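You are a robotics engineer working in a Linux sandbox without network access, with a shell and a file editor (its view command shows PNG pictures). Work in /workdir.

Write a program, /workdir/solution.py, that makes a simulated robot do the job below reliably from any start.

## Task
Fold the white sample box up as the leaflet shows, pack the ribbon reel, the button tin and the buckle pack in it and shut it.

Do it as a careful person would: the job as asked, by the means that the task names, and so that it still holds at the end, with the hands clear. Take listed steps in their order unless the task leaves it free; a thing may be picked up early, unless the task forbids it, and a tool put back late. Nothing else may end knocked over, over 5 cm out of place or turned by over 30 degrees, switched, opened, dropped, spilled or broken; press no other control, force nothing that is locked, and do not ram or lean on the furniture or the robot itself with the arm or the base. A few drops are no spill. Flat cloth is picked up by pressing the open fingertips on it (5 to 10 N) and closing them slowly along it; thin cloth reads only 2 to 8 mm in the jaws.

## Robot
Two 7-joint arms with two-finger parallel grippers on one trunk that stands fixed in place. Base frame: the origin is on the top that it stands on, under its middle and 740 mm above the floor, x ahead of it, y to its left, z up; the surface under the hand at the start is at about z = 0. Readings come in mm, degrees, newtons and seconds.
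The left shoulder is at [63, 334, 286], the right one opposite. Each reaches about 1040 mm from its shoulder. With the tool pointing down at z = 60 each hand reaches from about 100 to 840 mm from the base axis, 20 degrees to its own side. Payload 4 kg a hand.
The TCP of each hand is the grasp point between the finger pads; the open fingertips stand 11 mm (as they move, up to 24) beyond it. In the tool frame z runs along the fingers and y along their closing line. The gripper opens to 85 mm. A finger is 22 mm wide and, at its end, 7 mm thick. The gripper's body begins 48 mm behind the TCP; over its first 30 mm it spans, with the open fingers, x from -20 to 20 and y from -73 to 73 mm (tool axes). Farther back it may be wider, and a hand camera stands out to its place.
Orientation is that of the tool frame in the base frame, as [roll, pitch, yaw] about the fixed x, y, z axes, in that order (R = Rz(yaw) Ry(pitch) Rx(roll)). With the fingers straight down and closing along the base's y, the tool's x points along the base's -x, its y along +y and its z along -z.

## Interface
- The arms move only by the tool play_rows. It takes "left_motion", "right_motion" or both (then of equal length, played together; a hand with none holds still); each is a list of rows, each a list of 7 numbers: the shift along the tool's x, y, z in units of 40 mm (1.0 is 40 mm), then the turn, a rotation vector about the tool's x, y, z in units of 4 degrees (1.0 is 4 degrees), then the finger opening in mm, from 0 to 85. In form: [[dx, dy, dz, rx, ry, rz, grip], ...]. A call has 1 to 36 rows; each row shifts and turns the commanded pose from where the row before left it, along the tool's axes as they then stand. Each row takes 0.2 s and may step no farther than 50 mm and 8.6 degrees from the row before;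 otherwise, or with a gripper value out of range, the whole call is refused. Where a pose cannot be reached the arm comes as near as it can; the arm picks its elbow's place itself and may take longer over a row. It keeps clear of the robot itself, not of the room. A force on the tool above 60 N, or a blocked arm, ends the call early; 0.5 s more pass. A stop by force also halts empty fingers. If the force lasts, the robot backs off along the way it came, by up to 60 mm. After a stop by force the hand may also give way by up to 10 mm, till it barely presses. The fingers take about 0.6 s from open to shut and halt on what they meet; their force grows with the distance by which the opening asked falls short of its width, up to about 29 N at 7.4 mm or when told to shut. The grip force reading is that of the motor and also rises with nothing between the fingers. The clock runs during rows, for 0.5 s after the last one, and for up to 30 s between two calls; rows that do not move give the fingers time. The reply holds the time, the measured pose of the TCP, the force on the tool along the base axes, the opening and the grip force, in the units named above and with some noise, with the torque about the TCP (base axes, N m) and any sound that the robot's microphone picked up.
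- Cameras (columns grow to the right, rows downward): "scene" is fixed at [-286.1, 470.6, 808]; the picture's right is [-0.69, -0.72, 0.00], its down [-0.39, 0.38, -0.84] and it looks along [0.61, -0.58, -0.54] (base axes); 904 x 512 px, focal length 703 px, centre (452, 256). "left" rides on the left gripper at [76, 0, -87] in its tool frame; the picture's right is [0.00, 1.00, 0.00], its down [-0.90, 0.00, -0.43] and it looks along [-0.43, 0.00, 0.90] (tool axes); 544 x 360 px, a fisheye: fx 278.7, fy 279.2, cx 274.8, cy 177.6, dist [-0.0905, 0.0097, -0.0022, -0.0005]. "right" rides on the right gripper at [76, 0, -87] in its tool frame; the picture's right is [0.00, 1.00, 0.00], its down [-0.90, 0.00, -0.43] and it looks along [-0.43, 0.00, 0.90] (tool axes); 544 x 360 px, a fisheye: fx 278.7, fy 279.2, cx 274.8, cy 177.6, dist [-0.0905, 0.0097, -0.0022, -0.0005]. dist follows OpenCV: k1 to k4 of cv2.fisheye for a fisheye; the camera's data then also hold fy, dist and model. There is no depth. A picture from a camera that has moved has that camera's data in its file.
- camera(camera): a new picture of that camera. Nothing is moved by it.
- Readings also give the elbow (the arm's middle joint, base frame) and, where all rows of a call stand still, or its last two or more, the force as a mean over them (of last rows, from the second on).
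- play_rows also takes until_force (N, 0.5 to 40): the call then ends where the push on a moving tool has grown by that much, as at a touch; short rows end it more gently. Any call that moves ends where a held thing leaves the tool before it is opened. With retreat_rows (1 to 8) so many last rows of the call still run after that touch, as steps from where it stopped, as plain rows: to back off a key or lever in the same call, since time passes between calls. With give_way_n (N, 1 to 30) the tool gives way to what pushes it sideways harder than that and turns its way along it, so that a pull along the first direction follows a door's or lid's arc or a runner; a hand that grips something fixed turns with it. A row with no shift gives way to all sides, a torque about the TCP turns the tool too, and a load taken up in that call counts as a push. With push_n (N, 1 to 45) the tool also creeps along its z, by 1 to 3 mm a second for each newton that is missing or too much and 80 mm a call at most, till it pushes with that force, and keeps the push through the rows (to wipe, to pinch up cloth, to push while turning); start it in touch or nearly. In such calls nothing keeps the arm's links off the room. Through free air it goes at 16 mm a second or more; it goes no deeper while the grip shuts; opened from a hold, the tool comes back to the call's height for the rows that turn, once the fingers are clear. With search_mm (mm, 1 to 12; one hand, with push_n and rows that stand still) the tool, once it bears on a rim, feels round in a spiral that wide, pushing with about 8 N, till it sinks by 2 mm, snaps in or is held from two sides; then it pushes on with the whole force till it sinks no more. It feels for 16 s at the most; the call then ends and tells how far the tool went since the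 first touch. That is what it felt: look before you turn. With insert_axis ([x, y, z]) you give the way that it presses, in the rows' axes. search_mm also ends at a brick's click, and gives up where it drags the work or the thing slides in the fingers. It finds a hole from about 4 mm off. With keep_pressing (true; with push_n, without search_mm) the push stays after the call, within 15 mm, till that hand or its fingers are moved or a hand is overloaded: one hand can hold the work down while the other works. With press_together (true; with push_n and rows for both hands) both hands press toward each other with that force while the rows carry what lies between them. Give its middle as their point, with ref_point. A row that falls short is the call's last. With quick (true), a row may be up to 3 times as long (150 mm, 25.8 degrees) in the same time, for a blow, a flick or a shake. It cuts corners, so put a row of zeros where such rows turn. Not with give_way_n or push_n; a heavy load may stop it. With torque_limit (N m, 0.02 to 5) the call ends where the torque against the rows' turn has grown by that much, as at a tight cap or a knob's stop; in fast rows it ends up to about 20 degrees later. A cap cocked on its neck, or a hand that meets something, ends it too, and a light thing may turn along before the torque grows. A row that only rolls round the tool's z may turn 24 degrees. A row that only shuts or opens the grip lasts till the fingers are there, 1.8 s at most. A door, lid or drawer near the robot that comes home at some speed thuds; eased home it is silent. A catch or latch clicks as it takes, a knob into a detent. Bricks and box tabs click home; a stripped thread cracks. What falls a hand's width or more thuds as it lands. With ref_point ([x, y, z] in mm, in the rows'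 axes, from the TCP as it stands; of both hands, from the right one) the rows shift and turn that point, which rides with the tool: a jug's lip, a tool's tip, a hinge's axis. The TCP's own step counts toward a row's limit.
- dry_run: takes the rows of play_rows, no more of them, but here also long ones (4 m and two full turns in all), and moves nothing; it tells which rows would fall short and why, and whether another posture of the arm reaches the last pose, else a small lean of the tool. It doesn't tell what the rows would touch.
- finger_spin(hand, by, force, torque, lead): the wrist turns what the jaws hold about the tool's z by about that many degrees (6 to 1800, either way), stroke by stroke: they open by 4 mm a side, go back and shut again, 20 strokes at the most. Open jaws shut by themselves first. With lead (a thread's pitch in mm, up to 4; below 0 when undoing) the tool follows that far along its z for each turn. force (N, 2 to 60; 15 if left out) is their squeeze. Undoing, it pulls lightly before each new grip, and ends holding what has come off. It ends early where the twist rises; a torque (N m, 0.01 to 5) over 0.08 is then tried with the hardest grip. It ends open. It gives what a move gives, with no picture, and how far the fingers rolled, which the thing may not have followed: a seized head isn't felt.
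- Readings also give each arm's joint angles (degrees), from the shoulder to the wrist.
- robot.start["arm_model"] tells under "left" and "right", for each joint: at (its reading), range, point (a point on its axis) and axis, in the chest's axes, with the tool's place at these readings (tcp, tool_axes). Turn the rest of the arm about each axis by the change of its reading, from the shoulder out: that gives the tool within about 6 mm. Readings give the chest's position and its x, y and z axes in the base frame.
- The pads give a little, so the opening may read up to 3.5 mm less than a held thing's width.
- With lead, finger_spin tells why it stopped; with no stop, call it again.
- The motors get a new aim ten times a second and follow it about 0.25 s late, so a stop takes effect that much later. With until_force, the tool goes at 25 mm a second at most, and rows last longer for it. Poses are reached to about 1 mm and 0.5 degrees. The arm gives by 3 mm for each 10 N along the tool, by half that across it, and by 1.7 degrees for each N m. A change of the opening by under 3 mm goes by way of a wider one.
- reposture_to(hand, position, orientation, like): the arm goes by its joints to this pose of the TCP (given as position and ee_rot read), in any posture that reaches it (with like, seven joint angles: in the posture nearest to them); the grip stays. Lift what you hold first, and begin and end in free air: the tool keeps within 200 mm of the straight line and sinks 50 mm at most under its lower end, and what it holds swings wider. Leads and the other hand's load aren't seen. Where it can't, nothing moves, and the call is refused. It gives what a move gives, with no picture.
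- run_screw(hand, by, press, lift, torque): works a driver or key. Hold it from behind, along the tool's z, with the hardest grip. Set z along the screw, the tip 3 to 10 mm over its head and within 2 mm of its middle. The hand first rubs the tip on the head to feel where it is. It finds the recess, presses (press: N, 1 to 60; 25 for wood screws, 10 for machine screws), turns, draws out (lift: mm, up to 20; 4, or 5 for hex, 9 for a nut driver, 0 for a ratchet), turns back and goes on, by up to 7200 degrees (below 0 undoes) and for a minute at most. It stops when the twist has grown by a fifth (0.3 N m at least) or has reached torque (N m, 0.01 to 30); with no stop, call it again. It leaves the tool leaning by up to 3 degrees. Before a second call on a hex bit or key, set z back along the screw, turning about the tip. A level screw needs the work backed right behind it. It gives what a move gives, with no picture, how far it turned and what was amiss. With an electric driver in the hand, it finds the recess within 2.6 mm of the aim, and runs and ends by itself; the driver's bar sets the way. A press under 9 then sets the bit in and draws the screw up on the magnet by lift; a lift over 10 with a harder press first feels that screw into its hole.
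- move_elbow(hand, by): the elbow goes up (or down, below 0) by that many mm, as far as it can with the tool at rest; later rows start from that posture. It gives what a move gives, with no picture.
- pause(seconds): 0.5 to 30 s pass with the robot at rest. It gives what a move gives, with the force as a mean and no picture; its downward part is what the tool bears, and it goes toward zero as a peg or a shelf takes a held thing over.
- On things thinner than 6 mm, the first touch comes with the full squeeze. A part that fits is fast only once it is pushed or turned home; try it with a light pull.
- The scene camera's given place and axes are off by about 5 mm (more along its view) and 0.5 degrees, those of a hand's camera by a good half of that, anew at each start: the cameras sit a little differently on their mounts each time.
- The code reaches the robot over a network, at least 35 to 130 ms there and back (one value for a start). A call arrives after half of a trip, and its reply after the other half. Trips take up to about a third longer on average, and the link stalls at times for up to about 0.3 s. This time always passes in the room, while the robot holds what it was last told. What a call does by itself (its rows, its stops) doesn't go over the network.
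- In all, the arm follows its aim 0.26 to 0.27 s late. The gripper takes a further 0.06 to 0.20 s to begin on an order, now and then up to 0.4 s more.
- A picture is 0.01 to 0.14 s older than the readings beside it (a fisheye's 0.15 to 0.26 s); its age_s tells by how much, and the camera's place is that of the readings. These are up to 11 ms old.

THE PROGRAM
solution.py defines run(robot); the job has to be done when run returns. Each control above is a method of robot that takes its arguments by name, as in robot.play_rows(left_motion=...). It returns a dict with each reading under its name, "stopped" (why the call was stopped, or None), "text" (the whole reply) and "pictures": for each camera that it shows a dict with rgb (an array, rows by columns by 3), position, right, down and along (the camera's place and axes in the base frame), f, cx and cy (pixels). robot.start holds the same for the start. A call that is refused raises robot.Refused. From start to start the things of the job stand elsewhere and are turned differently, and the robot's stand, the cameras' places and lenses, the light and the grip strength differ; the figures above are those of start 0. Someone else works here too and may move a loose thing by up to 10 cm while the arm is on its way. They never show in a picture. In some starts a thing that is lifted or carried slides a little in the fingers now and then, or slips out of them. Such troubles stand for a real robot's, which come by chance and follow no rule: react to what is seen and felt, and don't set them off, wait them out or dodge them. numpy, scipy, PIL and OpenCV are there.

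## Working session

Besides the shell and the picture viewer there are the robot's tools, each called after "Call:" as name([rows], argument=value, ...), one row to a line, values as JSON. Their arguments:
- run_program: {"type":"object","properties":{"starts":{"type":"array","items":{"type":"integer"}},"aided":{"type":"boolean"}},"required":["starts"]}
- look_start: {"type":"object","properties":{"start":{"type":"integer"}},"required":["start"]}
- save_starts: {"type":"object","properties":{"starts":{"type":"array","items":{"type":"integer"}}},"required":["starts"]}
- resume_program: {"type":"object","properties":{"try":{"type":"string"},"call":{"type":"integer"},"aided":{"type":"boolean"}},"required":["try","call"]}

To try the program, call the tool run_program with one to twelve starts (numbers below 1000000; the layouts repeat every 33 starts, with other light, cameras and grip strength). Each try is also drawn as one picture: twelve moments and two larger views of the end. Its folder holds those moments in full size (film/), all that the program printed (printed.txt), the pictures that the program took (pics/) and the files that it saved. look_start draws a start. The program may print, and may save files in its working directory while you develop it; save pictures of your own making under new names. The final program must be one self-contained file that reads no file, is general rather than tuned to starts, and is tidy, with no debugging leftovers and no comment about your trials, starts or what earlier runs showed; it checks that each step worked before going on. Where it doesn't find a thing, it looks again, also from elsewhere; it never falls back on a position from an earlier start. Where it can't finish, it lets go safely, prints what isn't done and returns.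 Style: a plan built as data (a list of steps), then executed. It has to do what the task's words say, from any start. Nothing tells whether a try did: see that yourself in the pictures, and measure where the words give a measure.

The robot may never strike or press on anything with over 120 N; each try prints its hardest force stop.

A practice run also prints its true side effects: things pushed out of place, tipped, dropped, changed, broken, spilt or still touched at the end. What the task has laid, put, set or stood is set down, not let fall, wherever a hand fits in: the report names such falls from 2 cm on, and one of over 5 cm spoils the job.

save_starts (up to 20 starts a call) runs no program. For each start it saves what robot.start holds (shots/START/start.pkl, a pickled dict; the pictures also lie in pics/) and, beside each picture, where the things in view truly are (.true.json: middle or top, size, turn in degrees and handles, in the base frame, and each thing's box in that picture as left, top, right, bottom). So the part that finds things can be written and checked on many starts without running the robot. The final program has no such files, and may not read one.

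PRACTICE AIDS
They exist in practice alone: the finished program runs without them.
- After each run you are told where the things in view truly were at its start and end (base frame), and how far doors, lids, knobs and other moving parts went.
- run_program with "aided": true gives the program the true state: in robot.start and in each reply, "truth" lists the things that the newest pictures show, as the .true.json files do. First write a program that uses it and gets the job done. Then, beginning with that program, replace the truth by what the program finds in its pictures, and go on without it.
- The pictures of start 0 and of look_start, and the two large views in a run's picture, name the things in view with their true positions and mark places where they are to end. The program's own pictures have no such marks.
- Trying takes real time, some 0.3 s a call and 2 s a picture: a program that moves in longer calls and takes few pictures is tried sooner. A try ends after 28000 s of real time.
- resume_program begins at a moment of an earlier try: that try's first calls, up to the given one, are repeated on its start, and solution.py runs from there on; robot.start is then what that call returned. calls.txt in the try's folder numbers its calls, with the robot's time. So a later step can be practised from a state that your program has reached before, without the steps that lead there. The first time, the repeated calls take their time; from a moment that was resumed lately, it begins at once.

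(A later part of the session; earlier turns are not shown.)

```bash
cd /workdir; cat dev/e_plan.py
```

```text
# ---------------------------------------------------------------- the plan

class Step:
    """What is done to which part, the ways for the working hand and for the one that holds the box down,
    the creases' angles on the way, the angles afterwards and those that the card may spring back to."""

    def __init__(self, stage, action, name, ways=(), holds=(), through=(), result=(), states=()):
        self.stage, self.action, self.name = stage, action, name
        self.ways, self.holds, self.through, self.result, self.states = ways, holds, through, dict(result), states
        self.swept, self.troubles = np.zeros((0, 3)), 0

    def __str__(self):
        return f"{self.action.replace('_', ' ')}: {self.name}"


def raised(angles, variants=({},)):
    """The card that stands off the table in any of some variants of the creases' angles."""
    card = np.vstack([card_points({**angles, **variant}) for variant in variants])
    return card[card[:, 2] > 8]


def make_plan():
    """The steps in order.  Those of one stage may be taken in any order."""
    def holds(*points):
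        return hold_ways([vec(x, y, CARD) for x, y in points])

    def bending(name, *angles):
        return [{name: a} for a in angles]

    def square(*names):
        return dict.fromkeys(names, 90)

    floor = holds((0, 0), (0, 50), (0, -50), (-45, 0), (45, 0))
    rear = holds((0, 50), (-40, 50), (40, 50))
    lid = holds((0, 220), (0, 170), (0, 265), (-45, 220), (45, 220))
    wall_top = guide_ways()
    ears = [name for name in PANELS if "ear" in name]
    rolling = [dict(front=a, top=15, inner=10) for a in (0, 25, 50, 80)]
    front_states = bending("front", 0, 8, 16, 24, 32, 41, 50, 60) + [square("front", "top", "inner")]
    lid_states = [dict(back=b, lid=l) for b in range(0, 89, 8) for l in range(-8, b + 9, 8)]
    plan = [
        *(Step(1, "fold", f"{s} side", fold_ways(f"{s} side", (0, -40, 40), 161), floor,
               bending(f"{s} side", 30, 60, 90, 115, 140, 165), {f"{s} side": 92, f"{s} front ear": -42, f"{s} back ear": -42})
          for s in HANDS),
        *(Step(2, "tuck_in", ear, ear_ways(ear), floor, bending(ear, -42, 0, 45, 90), {ear: 84}) for ear in ears),
        Step(3, "curl", "front", curl_ways(), rear, rolling, dict(front=50, top=53, inner=0), front_states),
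        Step(4, "lock", "front", lock_ways(), rear, rolling,
             square("front", "top", "inner", "left side", "right side", "left front ear", "right front ear"), front_states),
        *(Step(5, "fold", f"{s} wing", fold_ways(f"{s} wing", (0, -25, 25), 170), lid,
               bending(f"{s} wing", 30, 60, 90, 115, 140, 165), {f"{s} wing": 96}) for s in HANDS),
        Step(5, "fold", "flap", fold_ways("flap", (0, -40, 40), 150), lid, bending("flap", 30, 60, 90, 115, 140), {"flap": 84}),
        Step(6, "swing_up", "lid", swing_ways(), holds(*product((0, -45, 45), (-45, -20))),
             [dict(back=0.9 * a, lid=0.13 * a, flap=90 - a) for a in (15, 30, 45, 60)], dict(back=14, lid=-3, flap=57), lid_states),
        Step(7, "stand_up", "back", push_ways(10, 122), wall_top,
             [dict(back=b, lid=l) for b, l in ((30, 5), (52, 15), (75, 20), (90, 30))], dict(back=40, lid=11, flap=63), lid_states),
        *(Step(8 + i, "pack", name, states=lid_states) for i, name in enumerate(THINGS)),
        Step(11, "shut", "lid", push_ways(40, 181), wall_top, [dict(back=75, lid=25), dict(back=90, lid=50, flap=63)],
             square("back", "lid", "flap", "left wing", "right wing", "left back ear", "right back ear"), lid_states),
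    ]
    for step in plan:
        angles = {name: a for s in plan if s.stage <= step.stage and s is not step for name, a in s.result.items()}
        if step.through:
            states = np.array([card_points({**angles, **variant}, BORDERS) for variant in step.through])
            step.swept = states[(np.ptp(states, axis=0).max(1) > 5) & (states[..., 2] > 8)]
            step.holds = clear_of(step.holds, raised(angles, step.through), 4, FINGER_BALLS * (step.holds is wall_top))
    return plan


# ---------------------------------------------------------------- choosing hands, ways and the box's place

def shortfall(value, wanted):
    """What it costs to have less room than wanted; with none at all it can't be done."""
    return np.where(value > 0, 4 * np.clip(1 - value / wanted, 0, 1) ** 2, np.inf)


def rate(hand, ways, pose, room, skip=0):
    """For a hand and the ways' frame at pose: (cost, way, balls of the arm) of those that can be done, best first."""
    ways = [way for way in ways if hand in way.hands]
    if not ways:
        return []
    sizes = np.array([len(way.P) for way in ways])
    joints, elbow, _ = posture(hand, place(pose, np.vstack([w.P for w in ways])), spin(pose[2]) @ np.vstack([w.R for w in ways]))
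    cost = vec(*[w.cost for w in ways]) + shortfall(np.minimum.reduceat(joints, sizes.cumsum() - sizes), 30)
    live = np.isfinite(cost)
    if not live.any():
        return []
    ways, elbow, sizes = [w for w, ok in zip(ways, live) if ok], elbow[live.repeat(sizes)], sizes[live]
    balls = arm_centres(hand, place(pose, np.vstack([w.centres for w in ways])), elbow)
    footing = np.where(balls[:, :2, 2] < 16, room.on_table(balls[:, :2]) + 5, np.inf).min(1)
    margins = np.minimum(room.clearance(balls, skip), footing) - 10
    cost = cost[live] + shortfall(np.minimum.reduceat(margins, sizes.cumsum() - sizes), 30)
    rated = zip(cost, ways, np.split(balls, sizes.cumsum()[:-1]))
    return sorted((entry for entry in rated if np.isfinite(entry[0])), key=lambda entry: entry[0])


def choose(step, pose, room, held=None, roughly=False):
    """The cheapest (cost, working hand, way, hold) for a step; held = (hand, hold) costs less, as it is there."""
    best = (np.inf, None, None, None)
    if (room.look_up(room.space, place(pose, step.swept)) < 4).any():
        return best
    for hand in HANDS:
        strokes = rate(hand, step.ways, pose, room)[:4 if roughly else None]
        if not strokes or strokes[0][0] >= best[0]:
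            continue
        if not step.holds:
            best = (strokes[0][0], hand, strokes[0][1], None)
            continue
        holds = rate(other(hand), step.holds[::len(step.holds) // 90 + 1 if roughly else 1], pose, room)
        if held and held[0] != hand and held[1] in step.holds:
            holds += [(-3, hold, balls) for _, hold, balls in rate(held[0], [held[1]], pose, room)]
        hold_costs, hold_balls = vec(*[h[0] for h in holds]), np.array([h[2][-1] for h in holds])
        for cost, way, balls in strokes:
            hopeful = np.flatnonzero(cost + hold_costs < best[0])
            for some in np.array_split(hopeful, len(hopeful) // 20 + 1):
                some = some[cost + hold_costs[some] < best[0]]
                if len(some):
                    total = cost + hold_costs[some] + shortfall(ball_gap(hold_balls[some], ARM_RADII, balls, ARM_RADII) - 20, 30)
                    if total.min() < best[0]:
                        best = (total.min(), hand, way, holds[some[total.argmin()]][1])
    return best


def worth(steps, pose, room):
    """What is gained with the box at pose: by the next steps that can be done there, and a little by later ones."""
    gain, last_stage = 0.0, np.inf
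    for step in steps:
        if step.stage > last_stage and gain == 0:
            break
        cost = choose(step, pose, room, roughly=True)[0]
        gain += max(GAIN - cost, 0) * (1 if step.stage <= last_stage else 0.3)
        if cost >= GAIN:
            last_stage = min(last_stage, step.stage)
    return gain


GAIN = 10.0
GRID_STEP, GRID_CELLS = vec(20, 20, 5), np.array([26, 26, 36])
BORNE = np.c_[np.vstack([oblong(150, 130), [(0, 150)]]), np.zeros(5)]


def slides(pose, angles, room, turning):
    """The poses that the box can be slid to, the effort of each and the index of the pose before it."""
    cells = GRID_CELLS * (1, 1, turning)
    shape = 2 * cells + 1
    poses = pose + (np.indices(shape).reshape(3, -1).T - cells) * GRID_STEP
    start = len(poses) // 2
    card = np.vstack([np.unique(np.round(card_points(angles, BORDERS) / 3) * 3, axis=0), np.c_[oblong(70, 70), [10] * 4]])
    margin = room.on_table(place_each(poses, BORNE)).min(1)
    for some in np.array_split(np.r_[start, np.flatnonzero(margin > 0)], 40):
        margin[some] = np.minimum(margin[some], room.card_clearance(poses[some], card))
    away = np.linalg.norm((poses - pose) / GRID_STEP, axis=1)
    free = margin > np.minimum(8, margin[start] - 3 + 2 * away)
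    effort = 1 + 4 * np.clip(1 - margin / 35, 0, 2) ** 2
    index = np.pad(np.where(free, np.arange(len(poses)), -1).reshape(shape), 1, constant_values=-1)
    graph = sparse.csr_matrix((len(poses), len(poses)))
    for move in list(product((-1, 0, 1), repeat=3))[:13]:
        a, b = index.ravel(), np.roll(index, move, (0, 1, 2)).ravel()
        a, b = a[(a >= 0) & (b >= 0)], b[(a >= 0) & (b >= 0)]
        graph += sparse.csr_matrix(((effort[a] + effort[b]) / 2 * np.linalg.norm(move), (a, b)), graph.shape)
    return poses, *dijkstra(graph, directed=False, indices=start, return_predecessors=True)


def best_slide(steps, pose, angles, room, random):
    """The legs by which to slide the box to the best place for the next steps; or None, if it is best left.
    With no wall to take it by, it is dragged just so far that one can be put up."""
    grips = wall_ways(angles)
    poses, effort, before = slides(pose, angles, room, bool(grips))
    within = np.flatnonzero(np.isfinite(effort))
    tree, values = cKDTree(poses[within] / GRID_STEP), {}

    def value(at, bother):
        gain = worth(steps, at, room) if grips else max(worth([step], at, room) for step in steps[:2])
        return gain - bother if gain > 0 else -np.inf

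    def weigh(nodes):
        values.update({n: value(poses[n], 4 + effort[n] / 12 if grips else 1 + effort[n] / 3) for n in set(nodes) - set(values)})

    def best_nodes(count):
        return sorted(values, key=values.get, reverse=True)[:count]

    likely = 1 / (effort[within] + 10)
    for _ in range(4):
        weigh(random.choice(within, 300, p=likely / likely.sum()))
        if np.isfinite(max(values.values())):
            break
    for spread in (4, 3, 2, 1.5, 1):
        around = poses[best_nodes(5)].repeat(7, 0) / GRID_STEP
        weigh(within[tree.query(around + spread * random.normal(size=around.shape))[1]])
    staying = value(pose, 0)
    grips = grips or hold_ways([vec(x, y, CARD) for x, y in product((0, -40, 40), (70, 30, 0))], (0, 12))
    for node in best_nodes(25):
        path = [node]
        while before[path[-1]] >= 0:
            path.append(before[path[-1]])
        path = poses[path[::-1]]
        path[1:-1] = (path[:-2] + 2 * path[1:-1] + path[2:]) / 4
        legs = values[node] > staying and cut_up(path, grips, angles, room)
        if legs:
            return legs
    return None


def cut_up(path, grips, angles, room):
    """Cuts a path of the box into legs (hand, grip, poses of the box), each as long as one grip lasts."""
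    grips = clear_of(grips, card_points(angles), 3, 6)
    costs = {}
    for hand, grip in product(HANDS, grips):
        P, R = place_each(path, grip.P[-1:])[:, 0], spin(path[:, 2]) @ grip.R[-1]
        joints, elbow, _ = posture(hand, P, R)
        margin = room.clearance(arm_centres(hand, place_each(path, grip.centres[-1]), elbow)) - 10
        costs[hand, grip] = grip.cost + shortfall(joints - 8, 30) + shortfall(margin, 30)
    legs, at = [], 0
    while at < len(path) - 1:
        def gain(key):
            worst = np.maximum.accumulate(costs[key][at:])
            gains = np.arange(len(worst)) + 5 * (np.arange(len(worst)) == len(worst) - 1) - 2 * worst
            return gains[1:].max(), at + 1 + gains[1:].argmax()
        key = max(costs, key=gain)
        value, end = gain(key)
        if not np.isfinite(value):
            return None
        legs.append((*key, path[at:end + 1]))
        at = end
    return legs


SLOTS = {"ribbon reel": vec(-44, -9, CARD), "button tin": vec(44, -9, CARD), "buckle pack": vec(0, 40, CARD)}


def carry_ways(name, thing, base, around, card, room):
    """Ways to set a thing down in the box, each with a way to pick it up, in its own frame, at the same lean.
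    around are points of the base frame and card points of the box frame to keep clear of."""
    half = THINGS[name].max(0)
    round_ = len(THINGS[name]) > 4
    ways = []
    for hand, lean, across in product(HANDS, (0, -18, 18, -34, 34), (0,) if round_ else (0, 1)):
        gap = min(2 * half[across] + 24, 85)
        yaws = np.arange(0, 360, 15) if round_ else vec(90, 270) + 90 * across
        picks = [grip_way(base * Z, yaw, lean, gap, abs(lean) / 12 + 2.5 * across) for yaw in yaws]
        for cost, pick, _ in rate(hand, clear_of(picks, unplace(thing, around), 2), thing, room, 6)[:1]:
            ways += [grip_way(SLOTS[name], yaw, lean, 2 * half[across] + 8, cost + abs(sin(yaw)) * round_, hands=[hand], pick=pick)
                     for yaw in (np.arange(0, 360, 45) if round_ else vec(0, 180) + 90 * across)]
    return clear_of(ways, card, 2)


def thing_points(name, pose, base):
    outline = THINGS[name]
    rim = np.vstack([along([*a, 0], [*b, 0], 6) for a, b in zip(outline, np.roll(outline, -1, 0))])
    return place(pose, np.vstack([rim + (base + h) * Z for h in (6, THING_HEIGHT)]))
```

```bash
cd /workdir; sed -n 1,300p dev/f_job.py
```

```text
# ---------------------------------------------------------------- the job

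class Moved(Exception):
    """Something is not where it was; the step has to be thought over."""


def posed(frame, run, by=np.zeros(3)):
    """Poses of a frame that lies on the table, in the base frame."""
    return [(place(frame, p) + by, spin(frame[2]) @ R, gap) for p, R, gap in run]


def way_start(frame, way):
    return posed(frame, [way.start])[0]


class Job:
    def __init__(self, robot):
        self.arms, self.sight, self.room = Arms(robot), Sight(), None
        self.angles, self.loose, self.packed = {}, {}, {}
        self.held, self.placed, self.states = None, False, ()

    @property
    def box(self):
        return self.sight.box

    def run_of(self, way, *names, by=np.zeros(3)):
        return posed(self.box, [pose for name in names for pose in way.runs[name]], by)

    def toward(self, direction):
        return spin(self.box[2]) @ direction

    def obstacles(self, but=None):
        """Points of the card and of the trimmings that lie about."""
        return np.vstack([place(self.box, card_points(self.angles))]
                         + [thing_points(name, *where) for name, where in self.loose.items() if name != but])

    # ------------------------------------------------------------ looking

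    def views(self, cameras=CAMERAS):
        time.sleep(0.4)
        return [View(camera, self.arms.picture(camera), self.arms.balls()) for camera in cameras]

    def look_round(self, radius, height, rolls):
        """Views from high up, all round each hand."""
        arms, views = self.arms, []
        for hand in HANDS:
            here = arms.chart(hand)
            up = np.r_[here[:2], max(here[2], 690), here[3:]]
            arms.play(hand, arms.thin_out(hand, [here, up, vec(here[0], radius, height, 0, 0, here[5])]))
        for hand in HANDS:
            for roll in rolls if arms.chart(hand)[5] < 0 else rolls[::-1]:
                arms.play(hand, arms.thin_out(hand, [arms.chart(hand), np.r_[arms.chart(hand)[:5], roll]]))
                views += self.views([hand])
        return views + self.views(["scene"])

    def survey(self):
        """Finds the table and what is on it."""
        sight, views = self.sight, []
        for look in ((380, 750, (-120, 0, 120)), (420, 690, (-160, -60, 60, 160))):
            views += self.look_round(*look)
            sight.learn_table_colour(views)
            table, table_score = sight.find_table(views)
            blank, blank_score = sight.find_blank(views, table)
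            sight.expect_box(blank, 10)
            sight.fit(views)
            leaflet, leaflet_score = sight.find_leaflet(views, table)
            things = {name: sight.find_thing(views, name, table, 750, BOARD_HEIGHT) for name in THINGS}
            if table_score > 0.25 and min(blank_score, leaflet_score) > 0.6 and min(s for _, s in things.values()) > 0.35:
                break
        else:
            raise Trouble("the box, the leaflet or a trimming is not to be seen")
        table[2] += 180 * (cos(leaflet[2] - table[2]) < 0)
        board, _ = sight.find_board(views, np.mean([pose for pose, _ in things.values()], 0))
        self.room = sight.room = Room(table, leaflet, board, sight.find_clutter(views, table, leaflet, board))
        self.loose = {name: (pose, BOARD_HEIGHT) for name, (pose, _) in things.items()}

    def expect(self, pose, doubt, angles):
        self.sight.expect_box(pose, doubt)
        for name, angle in angles.items():
            self.sight.expect_angle(name, angle, 12 if angle < -20 else 4)

    def fit(self, views, doubt):
        """Fits the box and its springy creases to the views.  If it doesn't fit well, all stays as it was."""
        sight = self.sight
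        self.expect(self.box, doubt, self.angles)
        before, angles = (sight.state.copy(), sight.spread.copy()), self.angles | sight.likeliest(views, self.states)
        self.expect(self.box, doubt, angles)
        share, count = sight.fit(views)
        if share > 0.5 and count > 40:
            self.angles = angles
            return True
        sight.state, sight.spread = before
        return False

    def recognise(self, views, doubt, span):
        """Fits the box where it should be or, failing that, within span of there."""
        before = self.box
        if self.fit(views, doubt):
            return True
        self.sight.search(views, span)
        if self.fit(views, 5):
            return True
        self.sight.expect_box(before, doubt)
        return False

    def locate(self, doubt=4):
        """Measures where the box is from where the hands are."""
        if not self.recognise(self.views(), doubt, 30 if self.held else 120):
            raise Trouble("the box is not to be seen as it should be")

    def confirm(self):
        """Looks at the box once more before a hand goes down to it."""
        before = self.box
        self.locate()
        if np.linalg.norm((self.box - before) * vec(1, 1, 4)) > 18:
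            raise Moved

    def check(self, step, felt):
        """Looks whether the card stands as the step should leave it.  If it was felt to bend, less will do."""
        views, undone = self.views(), {name: self.angles.get(name, 0) for name in step.result}
        if self.sight.favours(views, step.result, undone) < (-0.5 if felt else 0.1):
            raise Trouble(f"the {step.name} has not stayed where it should")
        self.angles.update(step.result)
        self.fit(views, 4)

    def overview(self, middle):
        """Views of a place from both hands, held high over it as far as they get there."""
        self.let_go()
        views = []
        for hand in HANDS:
            self.park(hand, facing=middle)
            views += self.views([hand])
        return views + self.views(["scene"])

    def find_box(self):
        for _ in range(2):
            if self.recognise(self.overview(self.box), 8, 120):
                return

    def find_thing(self, name, views, span):
        """Measures anew where a trimming lies, on the board or beside it; tells whether it was seen."""
        pose, base = self.loose[name]
        for _ in range(2):
            pose, score = self.sight.find_thing(views, name, pose, span, base)
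            assumed, base = base, self.ground_at(pose)
            if score < 0.35 or base == assumed:
                break
        if score >= 0.35:
            self.loose[name] = pose, base
        return score >= 0.35

    def ground_at(self, pose):
        point = pose * vec(1, 1, 0)
        if oblong_distance(BOARD, unplace(self.room.board, point)) < 0:
            return BOARD_HEIGHT
        return CARD if oblong_distance(PANELS["floor"][3], unplace(self.box, point)) < 0 else 0.0

    # ------------------------------------------------------------ getting about

    def go(self, hand, p, R, gap, margin=22):
        """Brings a hand to a pose through free air."""
        arms = self.arms
        route = arms.route(hand, p, R, gap, self.room, self.obstacles(arms.carried), margin)
        if route is None and not (self.held and self.held[0] != hand):
            self.park(other(hand), arm_balls(hand, [(p, R, gap)]))
            route = arms.route(hand, p, R, gap, self.room, self.obstacles(arms.carried), margin)
        if route is None:
            raise Trouble(f"there is no free path for the {hand} hand")
        if arms.play(hand, [(*pose, gap) for pose in route]):
            raise Trouble(f"the {hand} hand was stopped on its way")
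        arms.reach(hand, p, R, 3)

    def hover(self, hand, pose, up=90, margin=22):
        """Brings a hand as far above a pose as it gets with ease, for its camera to look."""
        p, R, gap = pose
        others = self.arms.centres(other(hand))
        ways = [Way((up - h) / 25, at=[(p + h * Z, R, gap)]) for h in np.linspace(0, up, 4)]
        free = [way.start for _, way, balls in rate(hand, ways, np.zeros(3), self.room)
                if ball_gap(balls, ARM_RADII, others, ARM_RADII)[0] > 25]
        self.go(hand, *(free[0] if free else pose), margin)

    def park(self, hand, keep_off=np.zeros((0, 3)), facing=None):
        """Takes a hand up, out of the way of the other arm and of these balls, or to where it sees a place."""
        arms = self.arms
        here = arms.chart(hand)
        rolls = [np.clip(here[5], -120, 120)] if facing is None else (-135, -45, 45, 135)
        C = np.array(list(product(range(-160, 161, 10), (300, 380, 460, 540), (610, 700), [0], [0], rolls)))
        P, R = from_chart(hand, C)
        joints, elbow, _ = posture(hand, P, R)
        balls = arm_centres(hand, hand_centres(P, R, arms.gap[hand]), elbow)
        others = np.vstack([arms.centres(other(hand))[0], keep_off.reshape(-1, 3)])
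        cost = (np.linalg.norm((C - here) * CHART_SCALE, axis=1) / 200 + shortfall(joints, 30)
                + shortfall(self.room.clearance(balls) - 25, 40) + 3 * shortfall(ball_gap(balls, ARM_RADII, others, ARM_RADII) - 30, 110))
        if facing is not None:
            cost += np.linalg.norm((P - 170 * R[:, :, 0] - facing)[:, :2], axis=1) / 25 + arms.random.uniform(0, 3, len(C))
        for i in np.argsort(cost)[:8]:
            route = np.isfinite(cost[i]) and arms.route(hand, P[i], R[i], arms.gap[hand], self.room, self.obstacles())
            if route:
                arms.play(hand, route)
                return

    def make_room(self, hand, poses, also=np.zeros((0, 3))):
        """Parks the other hand if it is where this one has to go, or where the box will pass."""
        balls, others = arm_balls(hand, poses), self.arms.centres(other(hand))
        if ball_gap(others, ARM_RADII, balls, ARM_RADII)[0] < 60 or len(also) and ball_gap(others, ARM_RADII, also, [0])[0] < 40:
            self.park(other(hand), balls)

    def let_go(self):
        """The pressing hand aims well below the table, so it rises straight until it is free."""
        if self.held:
            hand, self.held = self.held[0], None
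            p, R = self.arms.pose(hand)
            self.arms.shift(hand, 38 * Z)
            self.arms.play(hand, [(p - 45 * R[:, 2], R)])

    def come_down(self, hand, way):
        """Puts the shut fingers on the card."""
        self.hover(hand, way_start(self.box, way), 60)
        self.confirm()
        above, (p, R, _) = self.run_of(way, "down")
        self.arms.play(hand, [above])
        self.arms.reach(hand, p + 12 * Z, R, 1.5)
        if not self.arms.touch(hand, -20 * Z) or abs(self.arms.pose(hand)[0][2] - p[2]) > 6:
            raise Trouble("the card is not felt where it should be")
        self.held = hand, way

    def hold(self, hand, way, force):
        """Presses the card down and keeps it so."""
        arms = self.arms
        if self.held == (hand, way):
            return
        self.let_go()
        self.make_room(hand, self.run_of(way, "down"))
        self.come_down(hand, way)
        for force in (force, 0.75 * force, 0.55 * force):
            blocked = arms.stay(hand, 4, push=-force * Z, keep_pressing=True)
            for _ in range(3):
                aside = arms.force(hand) * vec(1, 1, 0)
                if not blocked and np.linalg.norm(aside) > 2.5:
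                    blocked = arms.shift(hand, 0.6 * aside, push=-force * Z, keep_pressing=True)
            if not blocked:
                return
        raise Trouble("the box can't be held down")

    def begin(self, step, force=38):
        """Picks the hands and a way, holds the box down and brings the working hand to the way's start."""
        _, hand, way, hold = choose(step, self.box, self.room, self.held)
        self.hold(other(hand), hold, force)
        self.hover(hand, way_start(self.box, way))
        self.confirm()
        self.arms.play(hand, [way_start(self.box, way)])
        return hand, way

    # ------------------------------------------------------------ sliding the box

    def slide(self, legs):
        arms = self.arms
        self.let_go()
        for hand, grip, path in legs:
            swept = place_each(path, raised(self.angles)[::5]).reshape(-1, 3)
            self.make_room(hand, [posed(pose, grip.runs["down"])[k] for pose in path for k in (0, 1)], swept)
            if grip.start[2] == 0:
                self.drag(hand, grip, path)
                return
            self.hover(hand, way_start(self.box, grip))
            self.confirm()
            above, at = self.run_of(grip, "down")
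            arms.reach(hand, *above[:2], 1.5)
            if arms.play(hand, [at], until_force=5):
                raise Trouble("the fingers don't get round the wall")
            if not 0.8 < arms.close(hand) < 16:
                raise Trouble("the wall is not in the fingers")
            fading = np.clip(1 - np.arange(len(path)) / min(4, len(path) - 1), 0, 1)
            path = path + fading[:, None] * (self.box - path[0])
            for part in np.array_split(path[1:], len(path) // 12 + 1):
                poses = [(*posed(pose, grip.runs["down"])[1][:2], 0) for pose in part]
                stopped = arms.play(hand, poses)
                p, R = arms.pose(hand)
                yaw = part[-1, 2] + wrap(bearing((R @ grip.R[-1].T)[:, 0]) - part[-1, 2])
                self.sight.expect_box(p * vec(1, 1, 0) - spin(yaw) @ grip.P[-1] * vec(1, 1, 0) + yaw * Z, 5)
                if stopped or np.linalg.norm(arms.force(hand)[:2]) > 10:
                    raise Trouble("the box catches on something")
            arms.set_gap(hand, 30)
            arms.shift(hand, 60 * Z)
            self.locate(6)

    def drag(self, hand, grip, path):
        """Moves the flat blank by pressing on it; it follows the finger by about three quarters."""
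        self.come_down(hand, grip)
        self.arms.stay(hand, 3, push=-22 * Z)
        for move in np.diff(path, axis=0):
            self.arms.shift(hand, move / 0.77, step=10, push=-22 * Z)
        self.let_go()
        self.sight.expect_box(self.box + path[-1] - path[0], 10)
        self.find_box()

    def next_step(self, todo):
        """The easiest of the steps that are due; where none is easy, the box is slid to a better place."""
```

```bash
cd /workdir; sed -n 300,570p dev/f_job.py
```

```text
        """The easiest of the steps that are due; where none is easy, the box is slid to a better place."""
        for step in todo:
            if step.action == "pack" and not step.ways:
                self.plan_packing(step, todo)
        for _ in range(4):
            due = [step for step in todo if step.stage == todo[0].stage]
            costs = [choose(step, self.box, self.room, self.held)[0] + 2 * step.troubles for step in due]
            step, walls = due[int(np.argmin(costs))], bool(wall_ways(self.angles))
            cost = min(costs) - 2 * step.troubles
            if walls and not self.placed:
                cost = max(choose(later, self.box, self.room, roughly=True)[0] for later in todo)
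            self.placed = walls
            if cost < (5 if walls else 8):
                return step
            legs = best_slide(todo, self.box, self.angles, self.room, self.arms.random)
            if legs:
                self.slide(legs)
            elif np.isfinite(min(costs)):
                return step
        raise Trouble("the hands can't get at the box")

    # ------------------------------------------------------------ folding

    def lift_edge(self, hand, way, inward, force):
        """Presses a fingertip against a flat panel's edge and carries it up by friction."""
        arms, inward = self.arms, self.toward(inward)
        arms.reach(hand, *self.run_of(way, "near")[-1][:2])
        arms.touch(hand, -7 * Z, 2)
        arms.shift(hand, 12 * inward - 1.2 * Z, step=5)
        for _ in range(5):
            felt = arms.force(hand)
            missing = force + felt @ inward
            if missing < 2.5 and felt[2] > 1.5:
                break
            arms.shift(hand, min(missing / 2, 5) * inward + np.clip(felt[2] - 4, -3, 6) / 3.3 * Z)
        off = arms.pose(hand)[0] - self.run_of(way, "lift")[0][0]
        arms.play(hand, self.run_of(way, "lift", by=off + 1.5 * Z)[1:])

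    def let_set(self, hand, way, step, seconds=3):
        """Keeps a crease bent until it has set, then lets it spring back and looks at it."""
        felt = np.linalg.norm(self.arms.pause(hand, seconds)) > 1
        self.arms.play(hand, self.run_of(way, "away"))
        self.check(step, felt)

    def fold(self, step):
        """Bends a panel well past upright, as it springs back."""
        hand, way = self.begin(step)
        self.lift_edge(hand, way, -PANELS[step.name][2], 14)
        self.arms.play(hand, self.run_of(way, "over"))
        self.arms.play(hand, self.run_of(way, "over")[-1:])
        self.let_set(hand, way, step, 4)

    def tuck_in(self, step):
        arms = self.arms
        hand, way = self.begin(step)
        arms.play(hand, self.run_of(way, "near", "sweep"))
        felt = np.linalg.norm(arms.pause(hand, 3)[:2]) > 0.28
        arms.play(hand, self.run_of(way, "away"))
        self.check(step, felt)

    def curl(self, step):
        """Bends the front wall's lower crease first and its top one next, so that the inner one won't take all the bend."""
        arms = self.arms
        hand, way = self.begin(step)
        for force in (14, 9, 15, 9):
            if self.angles.get("front", 0) < 12:
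                self.lift_edge(hand, way, Y, force)
                self.angles["front"] = 17 * (np.linalg.norm(arms.pause(hand, 3)) > 1)
                arms.play(hand, self.run_of(way, "down"))
                self.locate()
        if self.angles["front"] < 12:
            raise Trouble("the front wall's edge keeps slipping off the finger")
        arms.play(hand, self.run_of(way, "curl")[:1] * 3 + self.run_of(way, "curl"))
        self.let_set(hand, way, step, 4)

    def lock(self, step):
        """Rolls the inner wall over the ears and presses it home till its two tabs click into the floor."""
        arms = self.arms
        hand, way = self.begin(step)
        arms.clicks = 0
        state = "standing" if self.angles["front"] > 80 else "sprung" if self.angles["inner"] else "curled"
        stopped = arms.play(hand, self.run_of(way, state), until_force=15)
        self.angles["inner"] = 0 if stopped and state == "sprung" else 35
        if stopped or arms.play(hand, self.run_of(way, "pinch"), until_force=20) or arms.close(hand) > 14:
            raise Trouble("the inner wall does not go down")
        arms.set_gap(hand, 30)
        arms.shift(hand, 50 * Z)
        for pose in self.run_of(way, "top"):
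            arms.play(hand, [pose] * 3)
            arms.touch(hand, -15 * Z, 3)
            arms.stay(hand, 8, push=-22 * Z)
            arms.shift(hand, 20 * Z)
            if arms.clicks > 1:
                break
        arms.shift(hand, 40 * Z)
        self.check(step, arms.clicks > 0)

    def swing_up(self, step):
        """Bends the back wall's crease a little, so that a finger can get behind the lid."""
        arms = self.arms
        hand, way = self.begin(step, 22)
        arms.play(hand, self.run_of(way, "near"))
        arms.play(hand, self.run_of(way, "grip") * 2)
        if not 0.8 < arms.close(hand) < 8:
            raise Trouble("the lid's flap is not in the fingers")
        arms.play(hand, self.run_of(way, "swing"))
        self.let_set(hand, way, step)

    def stand_up(self, step):
        """Pushes the back wall up against the ears."""
        hand, way = self.begin(step, 20)
        self.arms.play(hand, self.run_of(way, "near", "up"))
        self.let_set(hand, way, step)

    def shut(self, step):
        """One hand pushes the lid over near its hinge; the other one bends the flap in behind the front wall."""
        arms = self.arms
        hand, way = self.begin(step, 20)
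        helper, guide = self.held
        arms.play(hand, self.run_of(way, "near", "up", "over"))
        self.let_go()
        arms.play(helper, self.run_of(guide, "ready"))
        arms.play(hand, self.run_of(way, "lower"))
        arms.play(helper, self.run_of(guide, "guide"))
        for pose in self.run_of(way, "tuck"):
            arms.play(hand, [pose], until_force=10)
        arms.shift(helper, self.toward(vec(0, -50, 20)))
        for pose in self.run_of(way, "home"):
            arms.play(hand, [pose], until_force=10)
        arms.shift(hand, 40 * Z)
        self.angles.update(step.result)
        self.locate(10)
        self.make_room(hand, self.run_of(way, "front"))
        p, R, _ = self.run_of(way, "front")[0]
        arms.play(hand, [(p + 40 * Z, R)])
        arms.touch(hand, -46 * Z, 2)
        proud = arms.pose(hand)[0][2] - p[2]
        arms.shift(hand, 50 * Z)
        if proud > 4:
            raise Trouble("the lid has not gone home")

    # ------------------------------------------------------------ packing

    def plan_packing(self, step, todo):
        """The ways to pack a thing, with the box and the other things as they will be by then."""
        earlier = [s for s in todo if s.stage < step.stage]
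        angles = self.angles | {name: a for s in earlier for name, a in s.result.items()}
        packed = self.packed | {s.name: np.r_[SLOTS[s.name][:2], 90] for s in earlier if s.name in SLOTS}
        card = np.vstack([raised(angles)] + [thing_points(name, pose, CARD) for name, pose in packed.items()])
        around = [thing_points(name, *where) for name, where in self.loose.items() if name != step.name and name not in packed]
        around = np.vstack([*around, place(self.box, raised(self.angles)) if not earlier else [-1000 * Z]])
        step.ways = carry_ways(step.name, *self.loose[step.name], around, card, self.room)

    def pick_up(self, hand, name, pick):
        """Gives the thing's width in the fingers."""
        arms = self.arms
        before = self.loose[name][0]
        self.make_room(hand, posed(before, pick.runs["down"]))
        self.hover(hand, way_start(before, pick), 30)
        if not self.find_thing(name, self.views([hand]), 40):
            self.seek(name)
            raise Moved
        pose = self.loose[name][0]
        pose[2] = before[2] + (pose[2] - before[2] + 90) % 180 - 90
        if np.linalg.norm((pose - before) * vec(1, 1, 1.5)) > 15:
            raise Moved
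        above, (p, R, _) = posed(pose, pick.runs["down"])
        arms.play(hand, [above])
        arms.reach(hand, p + 28 * Z, R)
        if arms.play(hand, [(p, R)], until_force=4) and arms.pose(hand)[0][2] > p[2] + 4:
            raise Trouble(f"the fingers don't get round the {name}")
        width = arms.close(hand)
        if min(abs(2 * THINGS[name].max(0) - 1.5 - width)) > 5:
            raise Trouble(f"the {name} is not in the fingers")
        arms.carried = name
        arms.shift(hand, 75 * Z, step=25)
        return width

    def seek(self, name):
        """Looks for a thing from higher up, in ever wider bounds."""
        for span in (150, 400, 800):
            if self.find_thing(name, self.overview(self.loose[name][0]), span):
                return
        raise Trouble(f"the {name} is not to be seen")

    def pack(self, step):
        arms, name = self.arms, step.name
        self.let_go()
        _, hand, way, _ = choose(step, self.box, self.room)
        step.ways = ()
        width = self.pick_up(hand, name, way.pick)

        def still_held():
            if arms.reply[hand + "_finger_gap"] < width - 12:
                arms.carried = None
                self.loose[name] = arms.pose(hand)[0] * vec(1, 1, 0), 0.0
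                self.seek(name)
                raise Trouble(f"the {name} slipped from the fingers")
        still_held()
        self.make_room(hand, self.run_of(way, "down"))
        try:
            self.hover(hand, (*way_start(self.box, way)[:2], 0.0), 30, 40)
        finally:
            still_held()
        self.locate()
        above, (p, R, gap) = self.run_of(way, "down")
        arms.play(hand, [above[:2]])
        arms.reach(hand, p + 22 * Z, R, 1.5)
        arms.touch(hand, -30 * Z, 2)
        still_held()
        arms.set_gap(hand, gap + 2)
        arms.carried = None
        arms.shift(hand, 90 * Z, step=25)
        self.loose[name] = np.r_[place(self.box, SLOTS[name])[:2], self.box[2] + 90], CARD
        if not self.find_thing(name, self.views([hand]), 60):
            self.seek(name)
        pose, base = self.loose[name]
        if base != CARD:
            raise Trouble(f"the {name} is not in the box")
        self.packed[name] = np.r_[unplace(self.box, pose * vec(1, 1, 0))[:2], pose[2] - self.box[2]]
        del self.loose[name]

    # ------------------------------------------------------------ the whole

    def release(self):
        """Sets down what a hand carries, and takes both hands off the box."""
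        arms = self.arms
        for hand in HANDS:
            if self.held and self.held[0] == hand:
                continue
            if arms.reply[hand + "_finger_gap"] > arms.gap[hand] + 0.8:
                if arms.carried:
                    arms.touch(hand, -arms.pose(hand)[0][2] * Z, 2)
                    self.loose[arms.carried] = arms.pose(hand)[0] * vec(1, 1, 0), self.ground_at(arms.pose(hand)[0])
                arms.set_gap(hand, min(arms.reply[hand + "_finger_gap"] + 20, 85))
            arms.shift(hand, np.clip(110 - arms.pose(hand)[0][2], 0, 80) * Z)
        arms.carried = None
        self.let_go()

    def work_through(self, todo):
        """Takes the steps off the list as they get done."""
        self.survey()
        setbacks = 0
        while todo:
            step = todo[0]
            try:
                step = self.next_step(todo)
                self.states = step.states
                getattr(self, step.action)(step)
                todo.remove(step)
            except (Moved, Trouble) as trouble:
                setbacks += 1
                step.troubles += isinstance(trouble, Trouble)
                if step.troubles > 5 or setbacks > 30:
                    raise Trouble(str(trouble) or "things keep moving")
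                self.release()
                self.find_box()


def run(robot):
    job, todo = Job(robot), make_plan()
    try:
        job.work_through(todo)
    except (Trouble, robot.Refused) as trouble:
        print(f"Stopped: {trouble}.  Not done: {', '.join(map(str, todo))}.")
    else:
        print("The box is folded, packed and shut.")
    if job.room:
        job.release()
        for hand in HANDS:
            job.park(hand)
```

```bash
cd /workdir; cat dev/z_dev.py; cat dev/seg.sh
```

```text
# ================================================================ development glue
import pickle, base64, traceback, sys
np.set_printoptions(precision=1, suppress=True, linewidth=220)
SHORT = {"front wall": "front", "wall top": "top", "inner wall": "inner", "back wall": "back", "lid flap": "flap",
         "left lid wing": "left wing", "right lid wing": "right wing", "": "box"}
LOG, LOOKS, DEV = open("log.txt", "w"), [], {}
def log(*a): print(*a, file=LOG, flush=True)
def abbr(n): return ''.join(w[0] for w in n.split()) if ' ' in n else n


class Spy:
    def __init__(self, robot, count=0):
        self.r, self.count, self.T, self.Refused, self.start, self.told, self.pics = robot, count, {}, robot.Refused, robot.start, {}, []
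        self.keep(robot.start)

    def keep(self, reply):
        self.seen = set()
        for t in reply.get("truth") or []:
            n = t["name"].replace("white sample box", "").strip()
            self.T[SHORT.get(n, n)] = t
            self.seen.add(SHORT.get(n, n))

    def true_box(self):
        b = self.T.get("box")
        return vec(*b["centre"][:2], b["yaw"]) if b else None

    def __getattr__(self, name):
        def call(**k):
            reply = getattr(self.r, name)(**k)
            self.count += 1
            self.keep(reply)
            if name == "camera":
                self.pics.append(self.count)
                return reply
            job = DEV["job"]; f = sys._getframe(1); names = []
            while f and len(names) < 3:
                if f.f_code.co_name not in ("play", "shift", "wrapped", "call"): names.append(f.f_code.co_name)
                f = f.f_back
            s = f"  [{self.count} t{reply['clock']:.0f}] {'<'.join(names[:2])}"
            for hand in HANDS:
                if hand + "_motion" in k or name == "pause" and not (job.held and job.held[0] == hand):
                    F = vec(*reply.get(hand + "_mean force", reply[hand + "_contact_force"]))
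                    s += f" {hand[0].upper()}{unplace(job.box, vec(*reply[hand + '_position']))} F{F @ spin(job.box[2])} g{reply[hand + '_finger_gap']:.0f}"
            if job.held: s += f" H{reply[job.held[0] + '_contact_force'][2]:.0f}"
            if reply.get("heard"): s += f" HEARD {reply['heard']}"
            if reply.get("stopped"): s += " touch" if "as was asked" in reply["stopped"] else " STOP " + reply["stopped"][:110]
            m = re.search(r"\(row[^)]*short[^)]*\)", reply["text"]) or re.search(r".{0,50}(short|could not|can't).{0,50}", reply["text"])
            if m: s += " TEXT " + m[0][:90]; DEV["short"] = DEV.get("short", 0) + 1
            if "would meet" in reply["text"]:
                keep, job.arms.reply = job.arms.reply, reply
                a, b = (job.arms.centres(h)[0] for h in HANDS); job.arms.reply = keep
                G = cdist(a, b) - ARM_RADII - ARM_RADII[:, None]; s += f" BALLS {G.min():.0f} {np.unravel_index(G.argmin(), G.shape)}".replace("np.int64", "")
                s += " elbow off " + str([round(np.linalg.norm(posture(h, *(x[None] for x in (vec(*reply[h + '_position']), Rotation.from_euler('xyz', reply[h + '_ee_rot'], degrees=True).as_matrix())))[1][0] - reply[h + '_elbow'])) for h in HANDS])
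            ch = {n: t["now"] for n, t in self.T.items() if "now" in t and abs(t["now"] - self.told.get(n, 0)) > 1.5}
            self.told.update(ch)
            s += " | " + " ".join(f"{abbr(n)}={a:.0f}" for n, a in ch.items())
            if "box" in self.seen:
                b = self.true_box()
                if np.abs(b - self.told.get("_", 0)).max() > 2.5: s += f" box{b}"; self.told["_"] = b
                if self.T["box"]["tilt"] > 1: s += f" tilt{self.T['box']['tilt']}"
            log(s)
            return reply
        return call


def wrap_method(cls, name, before=None, after=None):
    plain = getattr(cls, name)
    def wrapped(self, *a, **k):
        token = before(self, *a, **k) if before else None
        try:
            out = plain(self, *a, **k)
        except (Trouble, Moved) as e:
            if not getattr(e, "told", 0): e.told = 1; log(f"!! {name}: {type(e).__name__} {e}"); DEV["troubles"].append(f"{DEV['spy'].count}:{DEV.get('step')}:{str(e)[:40] or 'moved'}")
            raise
        if after: after(self, out, token, *a, **k)
        return out
    setattr(cls, name, wrapped)


def before_fit(sight, views):
    spy = DEV["spy"]
    LOOKS.append(dict(count=spy.count, calls=[v.call for v in views], cams=[v.camera for v in views], balls=[v.balls for v in views], state=sight.state.copy(), spread=sight.spread.copy(),
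                      green=dict(sight.table_green), T=dict(spy.T), seen=set(spy.seen), step=DEV.get("step")))
    return sight.box
def after_fit(sight, out, old, views):
    spy = DEV["spy"]; b = spy.true_box(); s = f"  fit@{spy.count} share {out[0]:.2f} n{out[1]} moved{sight.box - old} sd{np.sqrt(np.diag(sight.spread)[:3])}"
    if b is not None and "box" in spy.seen:
        e = sight.box - b; e[2] = wrap(e[2]); s += f" ERR{e}"; DEV["err"].append(np.hypot(*e[:2]))
        s += " " + " ".join(f"{abbr(n)}:{a:.0f}/{spy.T[n]['now']:.0f}" for n, a in sight.angles.items() if n in spy.seen and abs(a - spy.T[n]["now"]) > 6)
    log(s)
wrap_method(Sight, "fit", before_fit, after_fit)
wrap_method(Sight, "favours", None, lambda s, out, t, *a: log(f"  favours {out:.2f}"))
wrap_method(Sight, "search", lambda s, *a: s.box, lambda s, out, t, *a: log(f"  search moved {s.box - t}"))
def after_likely(s, out, t, views, cands):
    if cands: log("  likeliest", out, "true", {n: round(DEV["spy"].T[n]["now"]) for n in cands[0] if n in DEV["spy"].T})
wrap_method(Sight, "likeliest", None, after_likely)
def after_thing(s, out, t, views, name, *a):
    T = DEV["spy"].T.get(name)
    log(f"  find {name}@{DEV['spy'].count} {out[0]} score {out[1]:.2f}", T and f"true {T['centre']} yaw {T['yaw']} tilt {T['tilt']}")
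wrap_method(Sight, "find_thing", None, after_thing)
def after_view(v, out, t, camera, data, balls): v.call, v.balls = DEV["spy"].count, balls
wrap_method(View, "__init__", None, after_view)
def before_step(job, step):
    DEV["step"] = abbr(step.name) + step.action[0]; log(f"== {step} at call {DEV['spy'].count}, box {job.box}")
for action in ("fold", "tuck_in", "curl", "lock", "swing_up", "stand_up", "shut", "pack"): wrap_method(Job, action, before_step)
def before_slide(job, legs):
    DEV["step"] = "slide"; DEV["slides"] += 1; log("== slide", *[f"{h} {g.P[-1]} {p[0]}->{p[-1]} ({len(p)})" for h, g, p in legs])
wrap_method(Job, "slide", before_slide)
def save_state(job, todo):
    spy = DEV["spy"]
    state = dict(count=spy.count, T=spy.T, clock=job.arms.reply['clock'], sight={k: v for k, v in job.sight.__dict__.items() if k != 'room'}, room=DEV["room"], angles=job.angles, loose=job.loose, packed=job.packed,
                 placed=job.placed, held=job.held and job.held[0], gap=job.arms.gap, todo=[str(s) for s in todo])
    pickle.dump(state, open(f"state{spy.count:04d}.pkl", "wb")); pickle.dump(LOOKS, open("looks.pkl", "wb"))
    if DEV.get("until") and DEV["until"](job, todo): raise SystemExit
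wrap_method(Job, "next_step", save_state)
def keep_room(room, *a): DEV["room"] = a
wrap_method(Room, "__init__", keep_room)
final_run, plain_init, plain_survey, plain_plan = run, Job.__init__, Job.survey, make_plan


def run(robot):
    global make_plan
    state = pickle.loads(base64.b64decode(STATE[min(STATE, key=lambda t: abs(t - robot.start["clock"] * 1.01))])) if STATE and robot.start["clock"] > 1 else None
    spy = Spy(robot, state["count"] if state else 0)
    DEV.update(spy=spy, troubles=[], err=[0], slides=0)
    def init(job, robot):
        plain_init(job, robot); DEV["job"] = job
        if state:
            spy.T = {**state["T"], **spy.T}
            job.sight.__dict__.update(state["sight"]); job.room = job.sight.room = Room(*state["room"]); job.arms.gap = state["gap"]
            job.angles, job.loose, job.packed, job.placed = (state[k] for k in ("angles", "loose", "packed", "placed"))
            job.held = state["held"] and (state["held"], None)
            job.survey = lambda: None
    Job.__init__ = init
    if state: make_plan = lambda: [s for s in plain_plan() if str(s) in state["todo"] or s.name == "front" and "roll and lock: front" in state["todo"]]
    try:
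        final_run(spy)
    except SystemExit:
        pass
    except Exception:
        log(traceback.format_exc()); print(traceback.format_exc()[-500:])
    pickle.dump(LOOKS, open("looks.pkl", "wb"))
    print(f"calls {spy.count} t{DEV['job'].arms.reply['clock']:.0f} cpu{time.process_time():.0f} slides {DEV['slides']} maxerr {max(DEV['err']):.1f} short {DEV.get('short', 0)}", *DEV["troubles"][:8], sep="; ")
#!/bin/bash
# seg.sh run_suffix from_pattern n [drop pattern]
d=$(ls -d /workdir/runs/*$1 | tail -1)
awk "/$2/,0" $d/log.txt | grep -vE "${4:-let_go|go<hover|come_down|park|stay<hold|hold<begin}" | sed -E 's/<work_through//; s/\[ +/[/g; s/ +/ /g; s/ t[0-9]+\]/]/; s/\. / /g; s/\.\]/]/g; s/ sd\[[^]]*\]//; s/stopped in row/row/; s/; the commanded pose.*one//' | cut -c1-${W:-170} | head -${3:-40}
```

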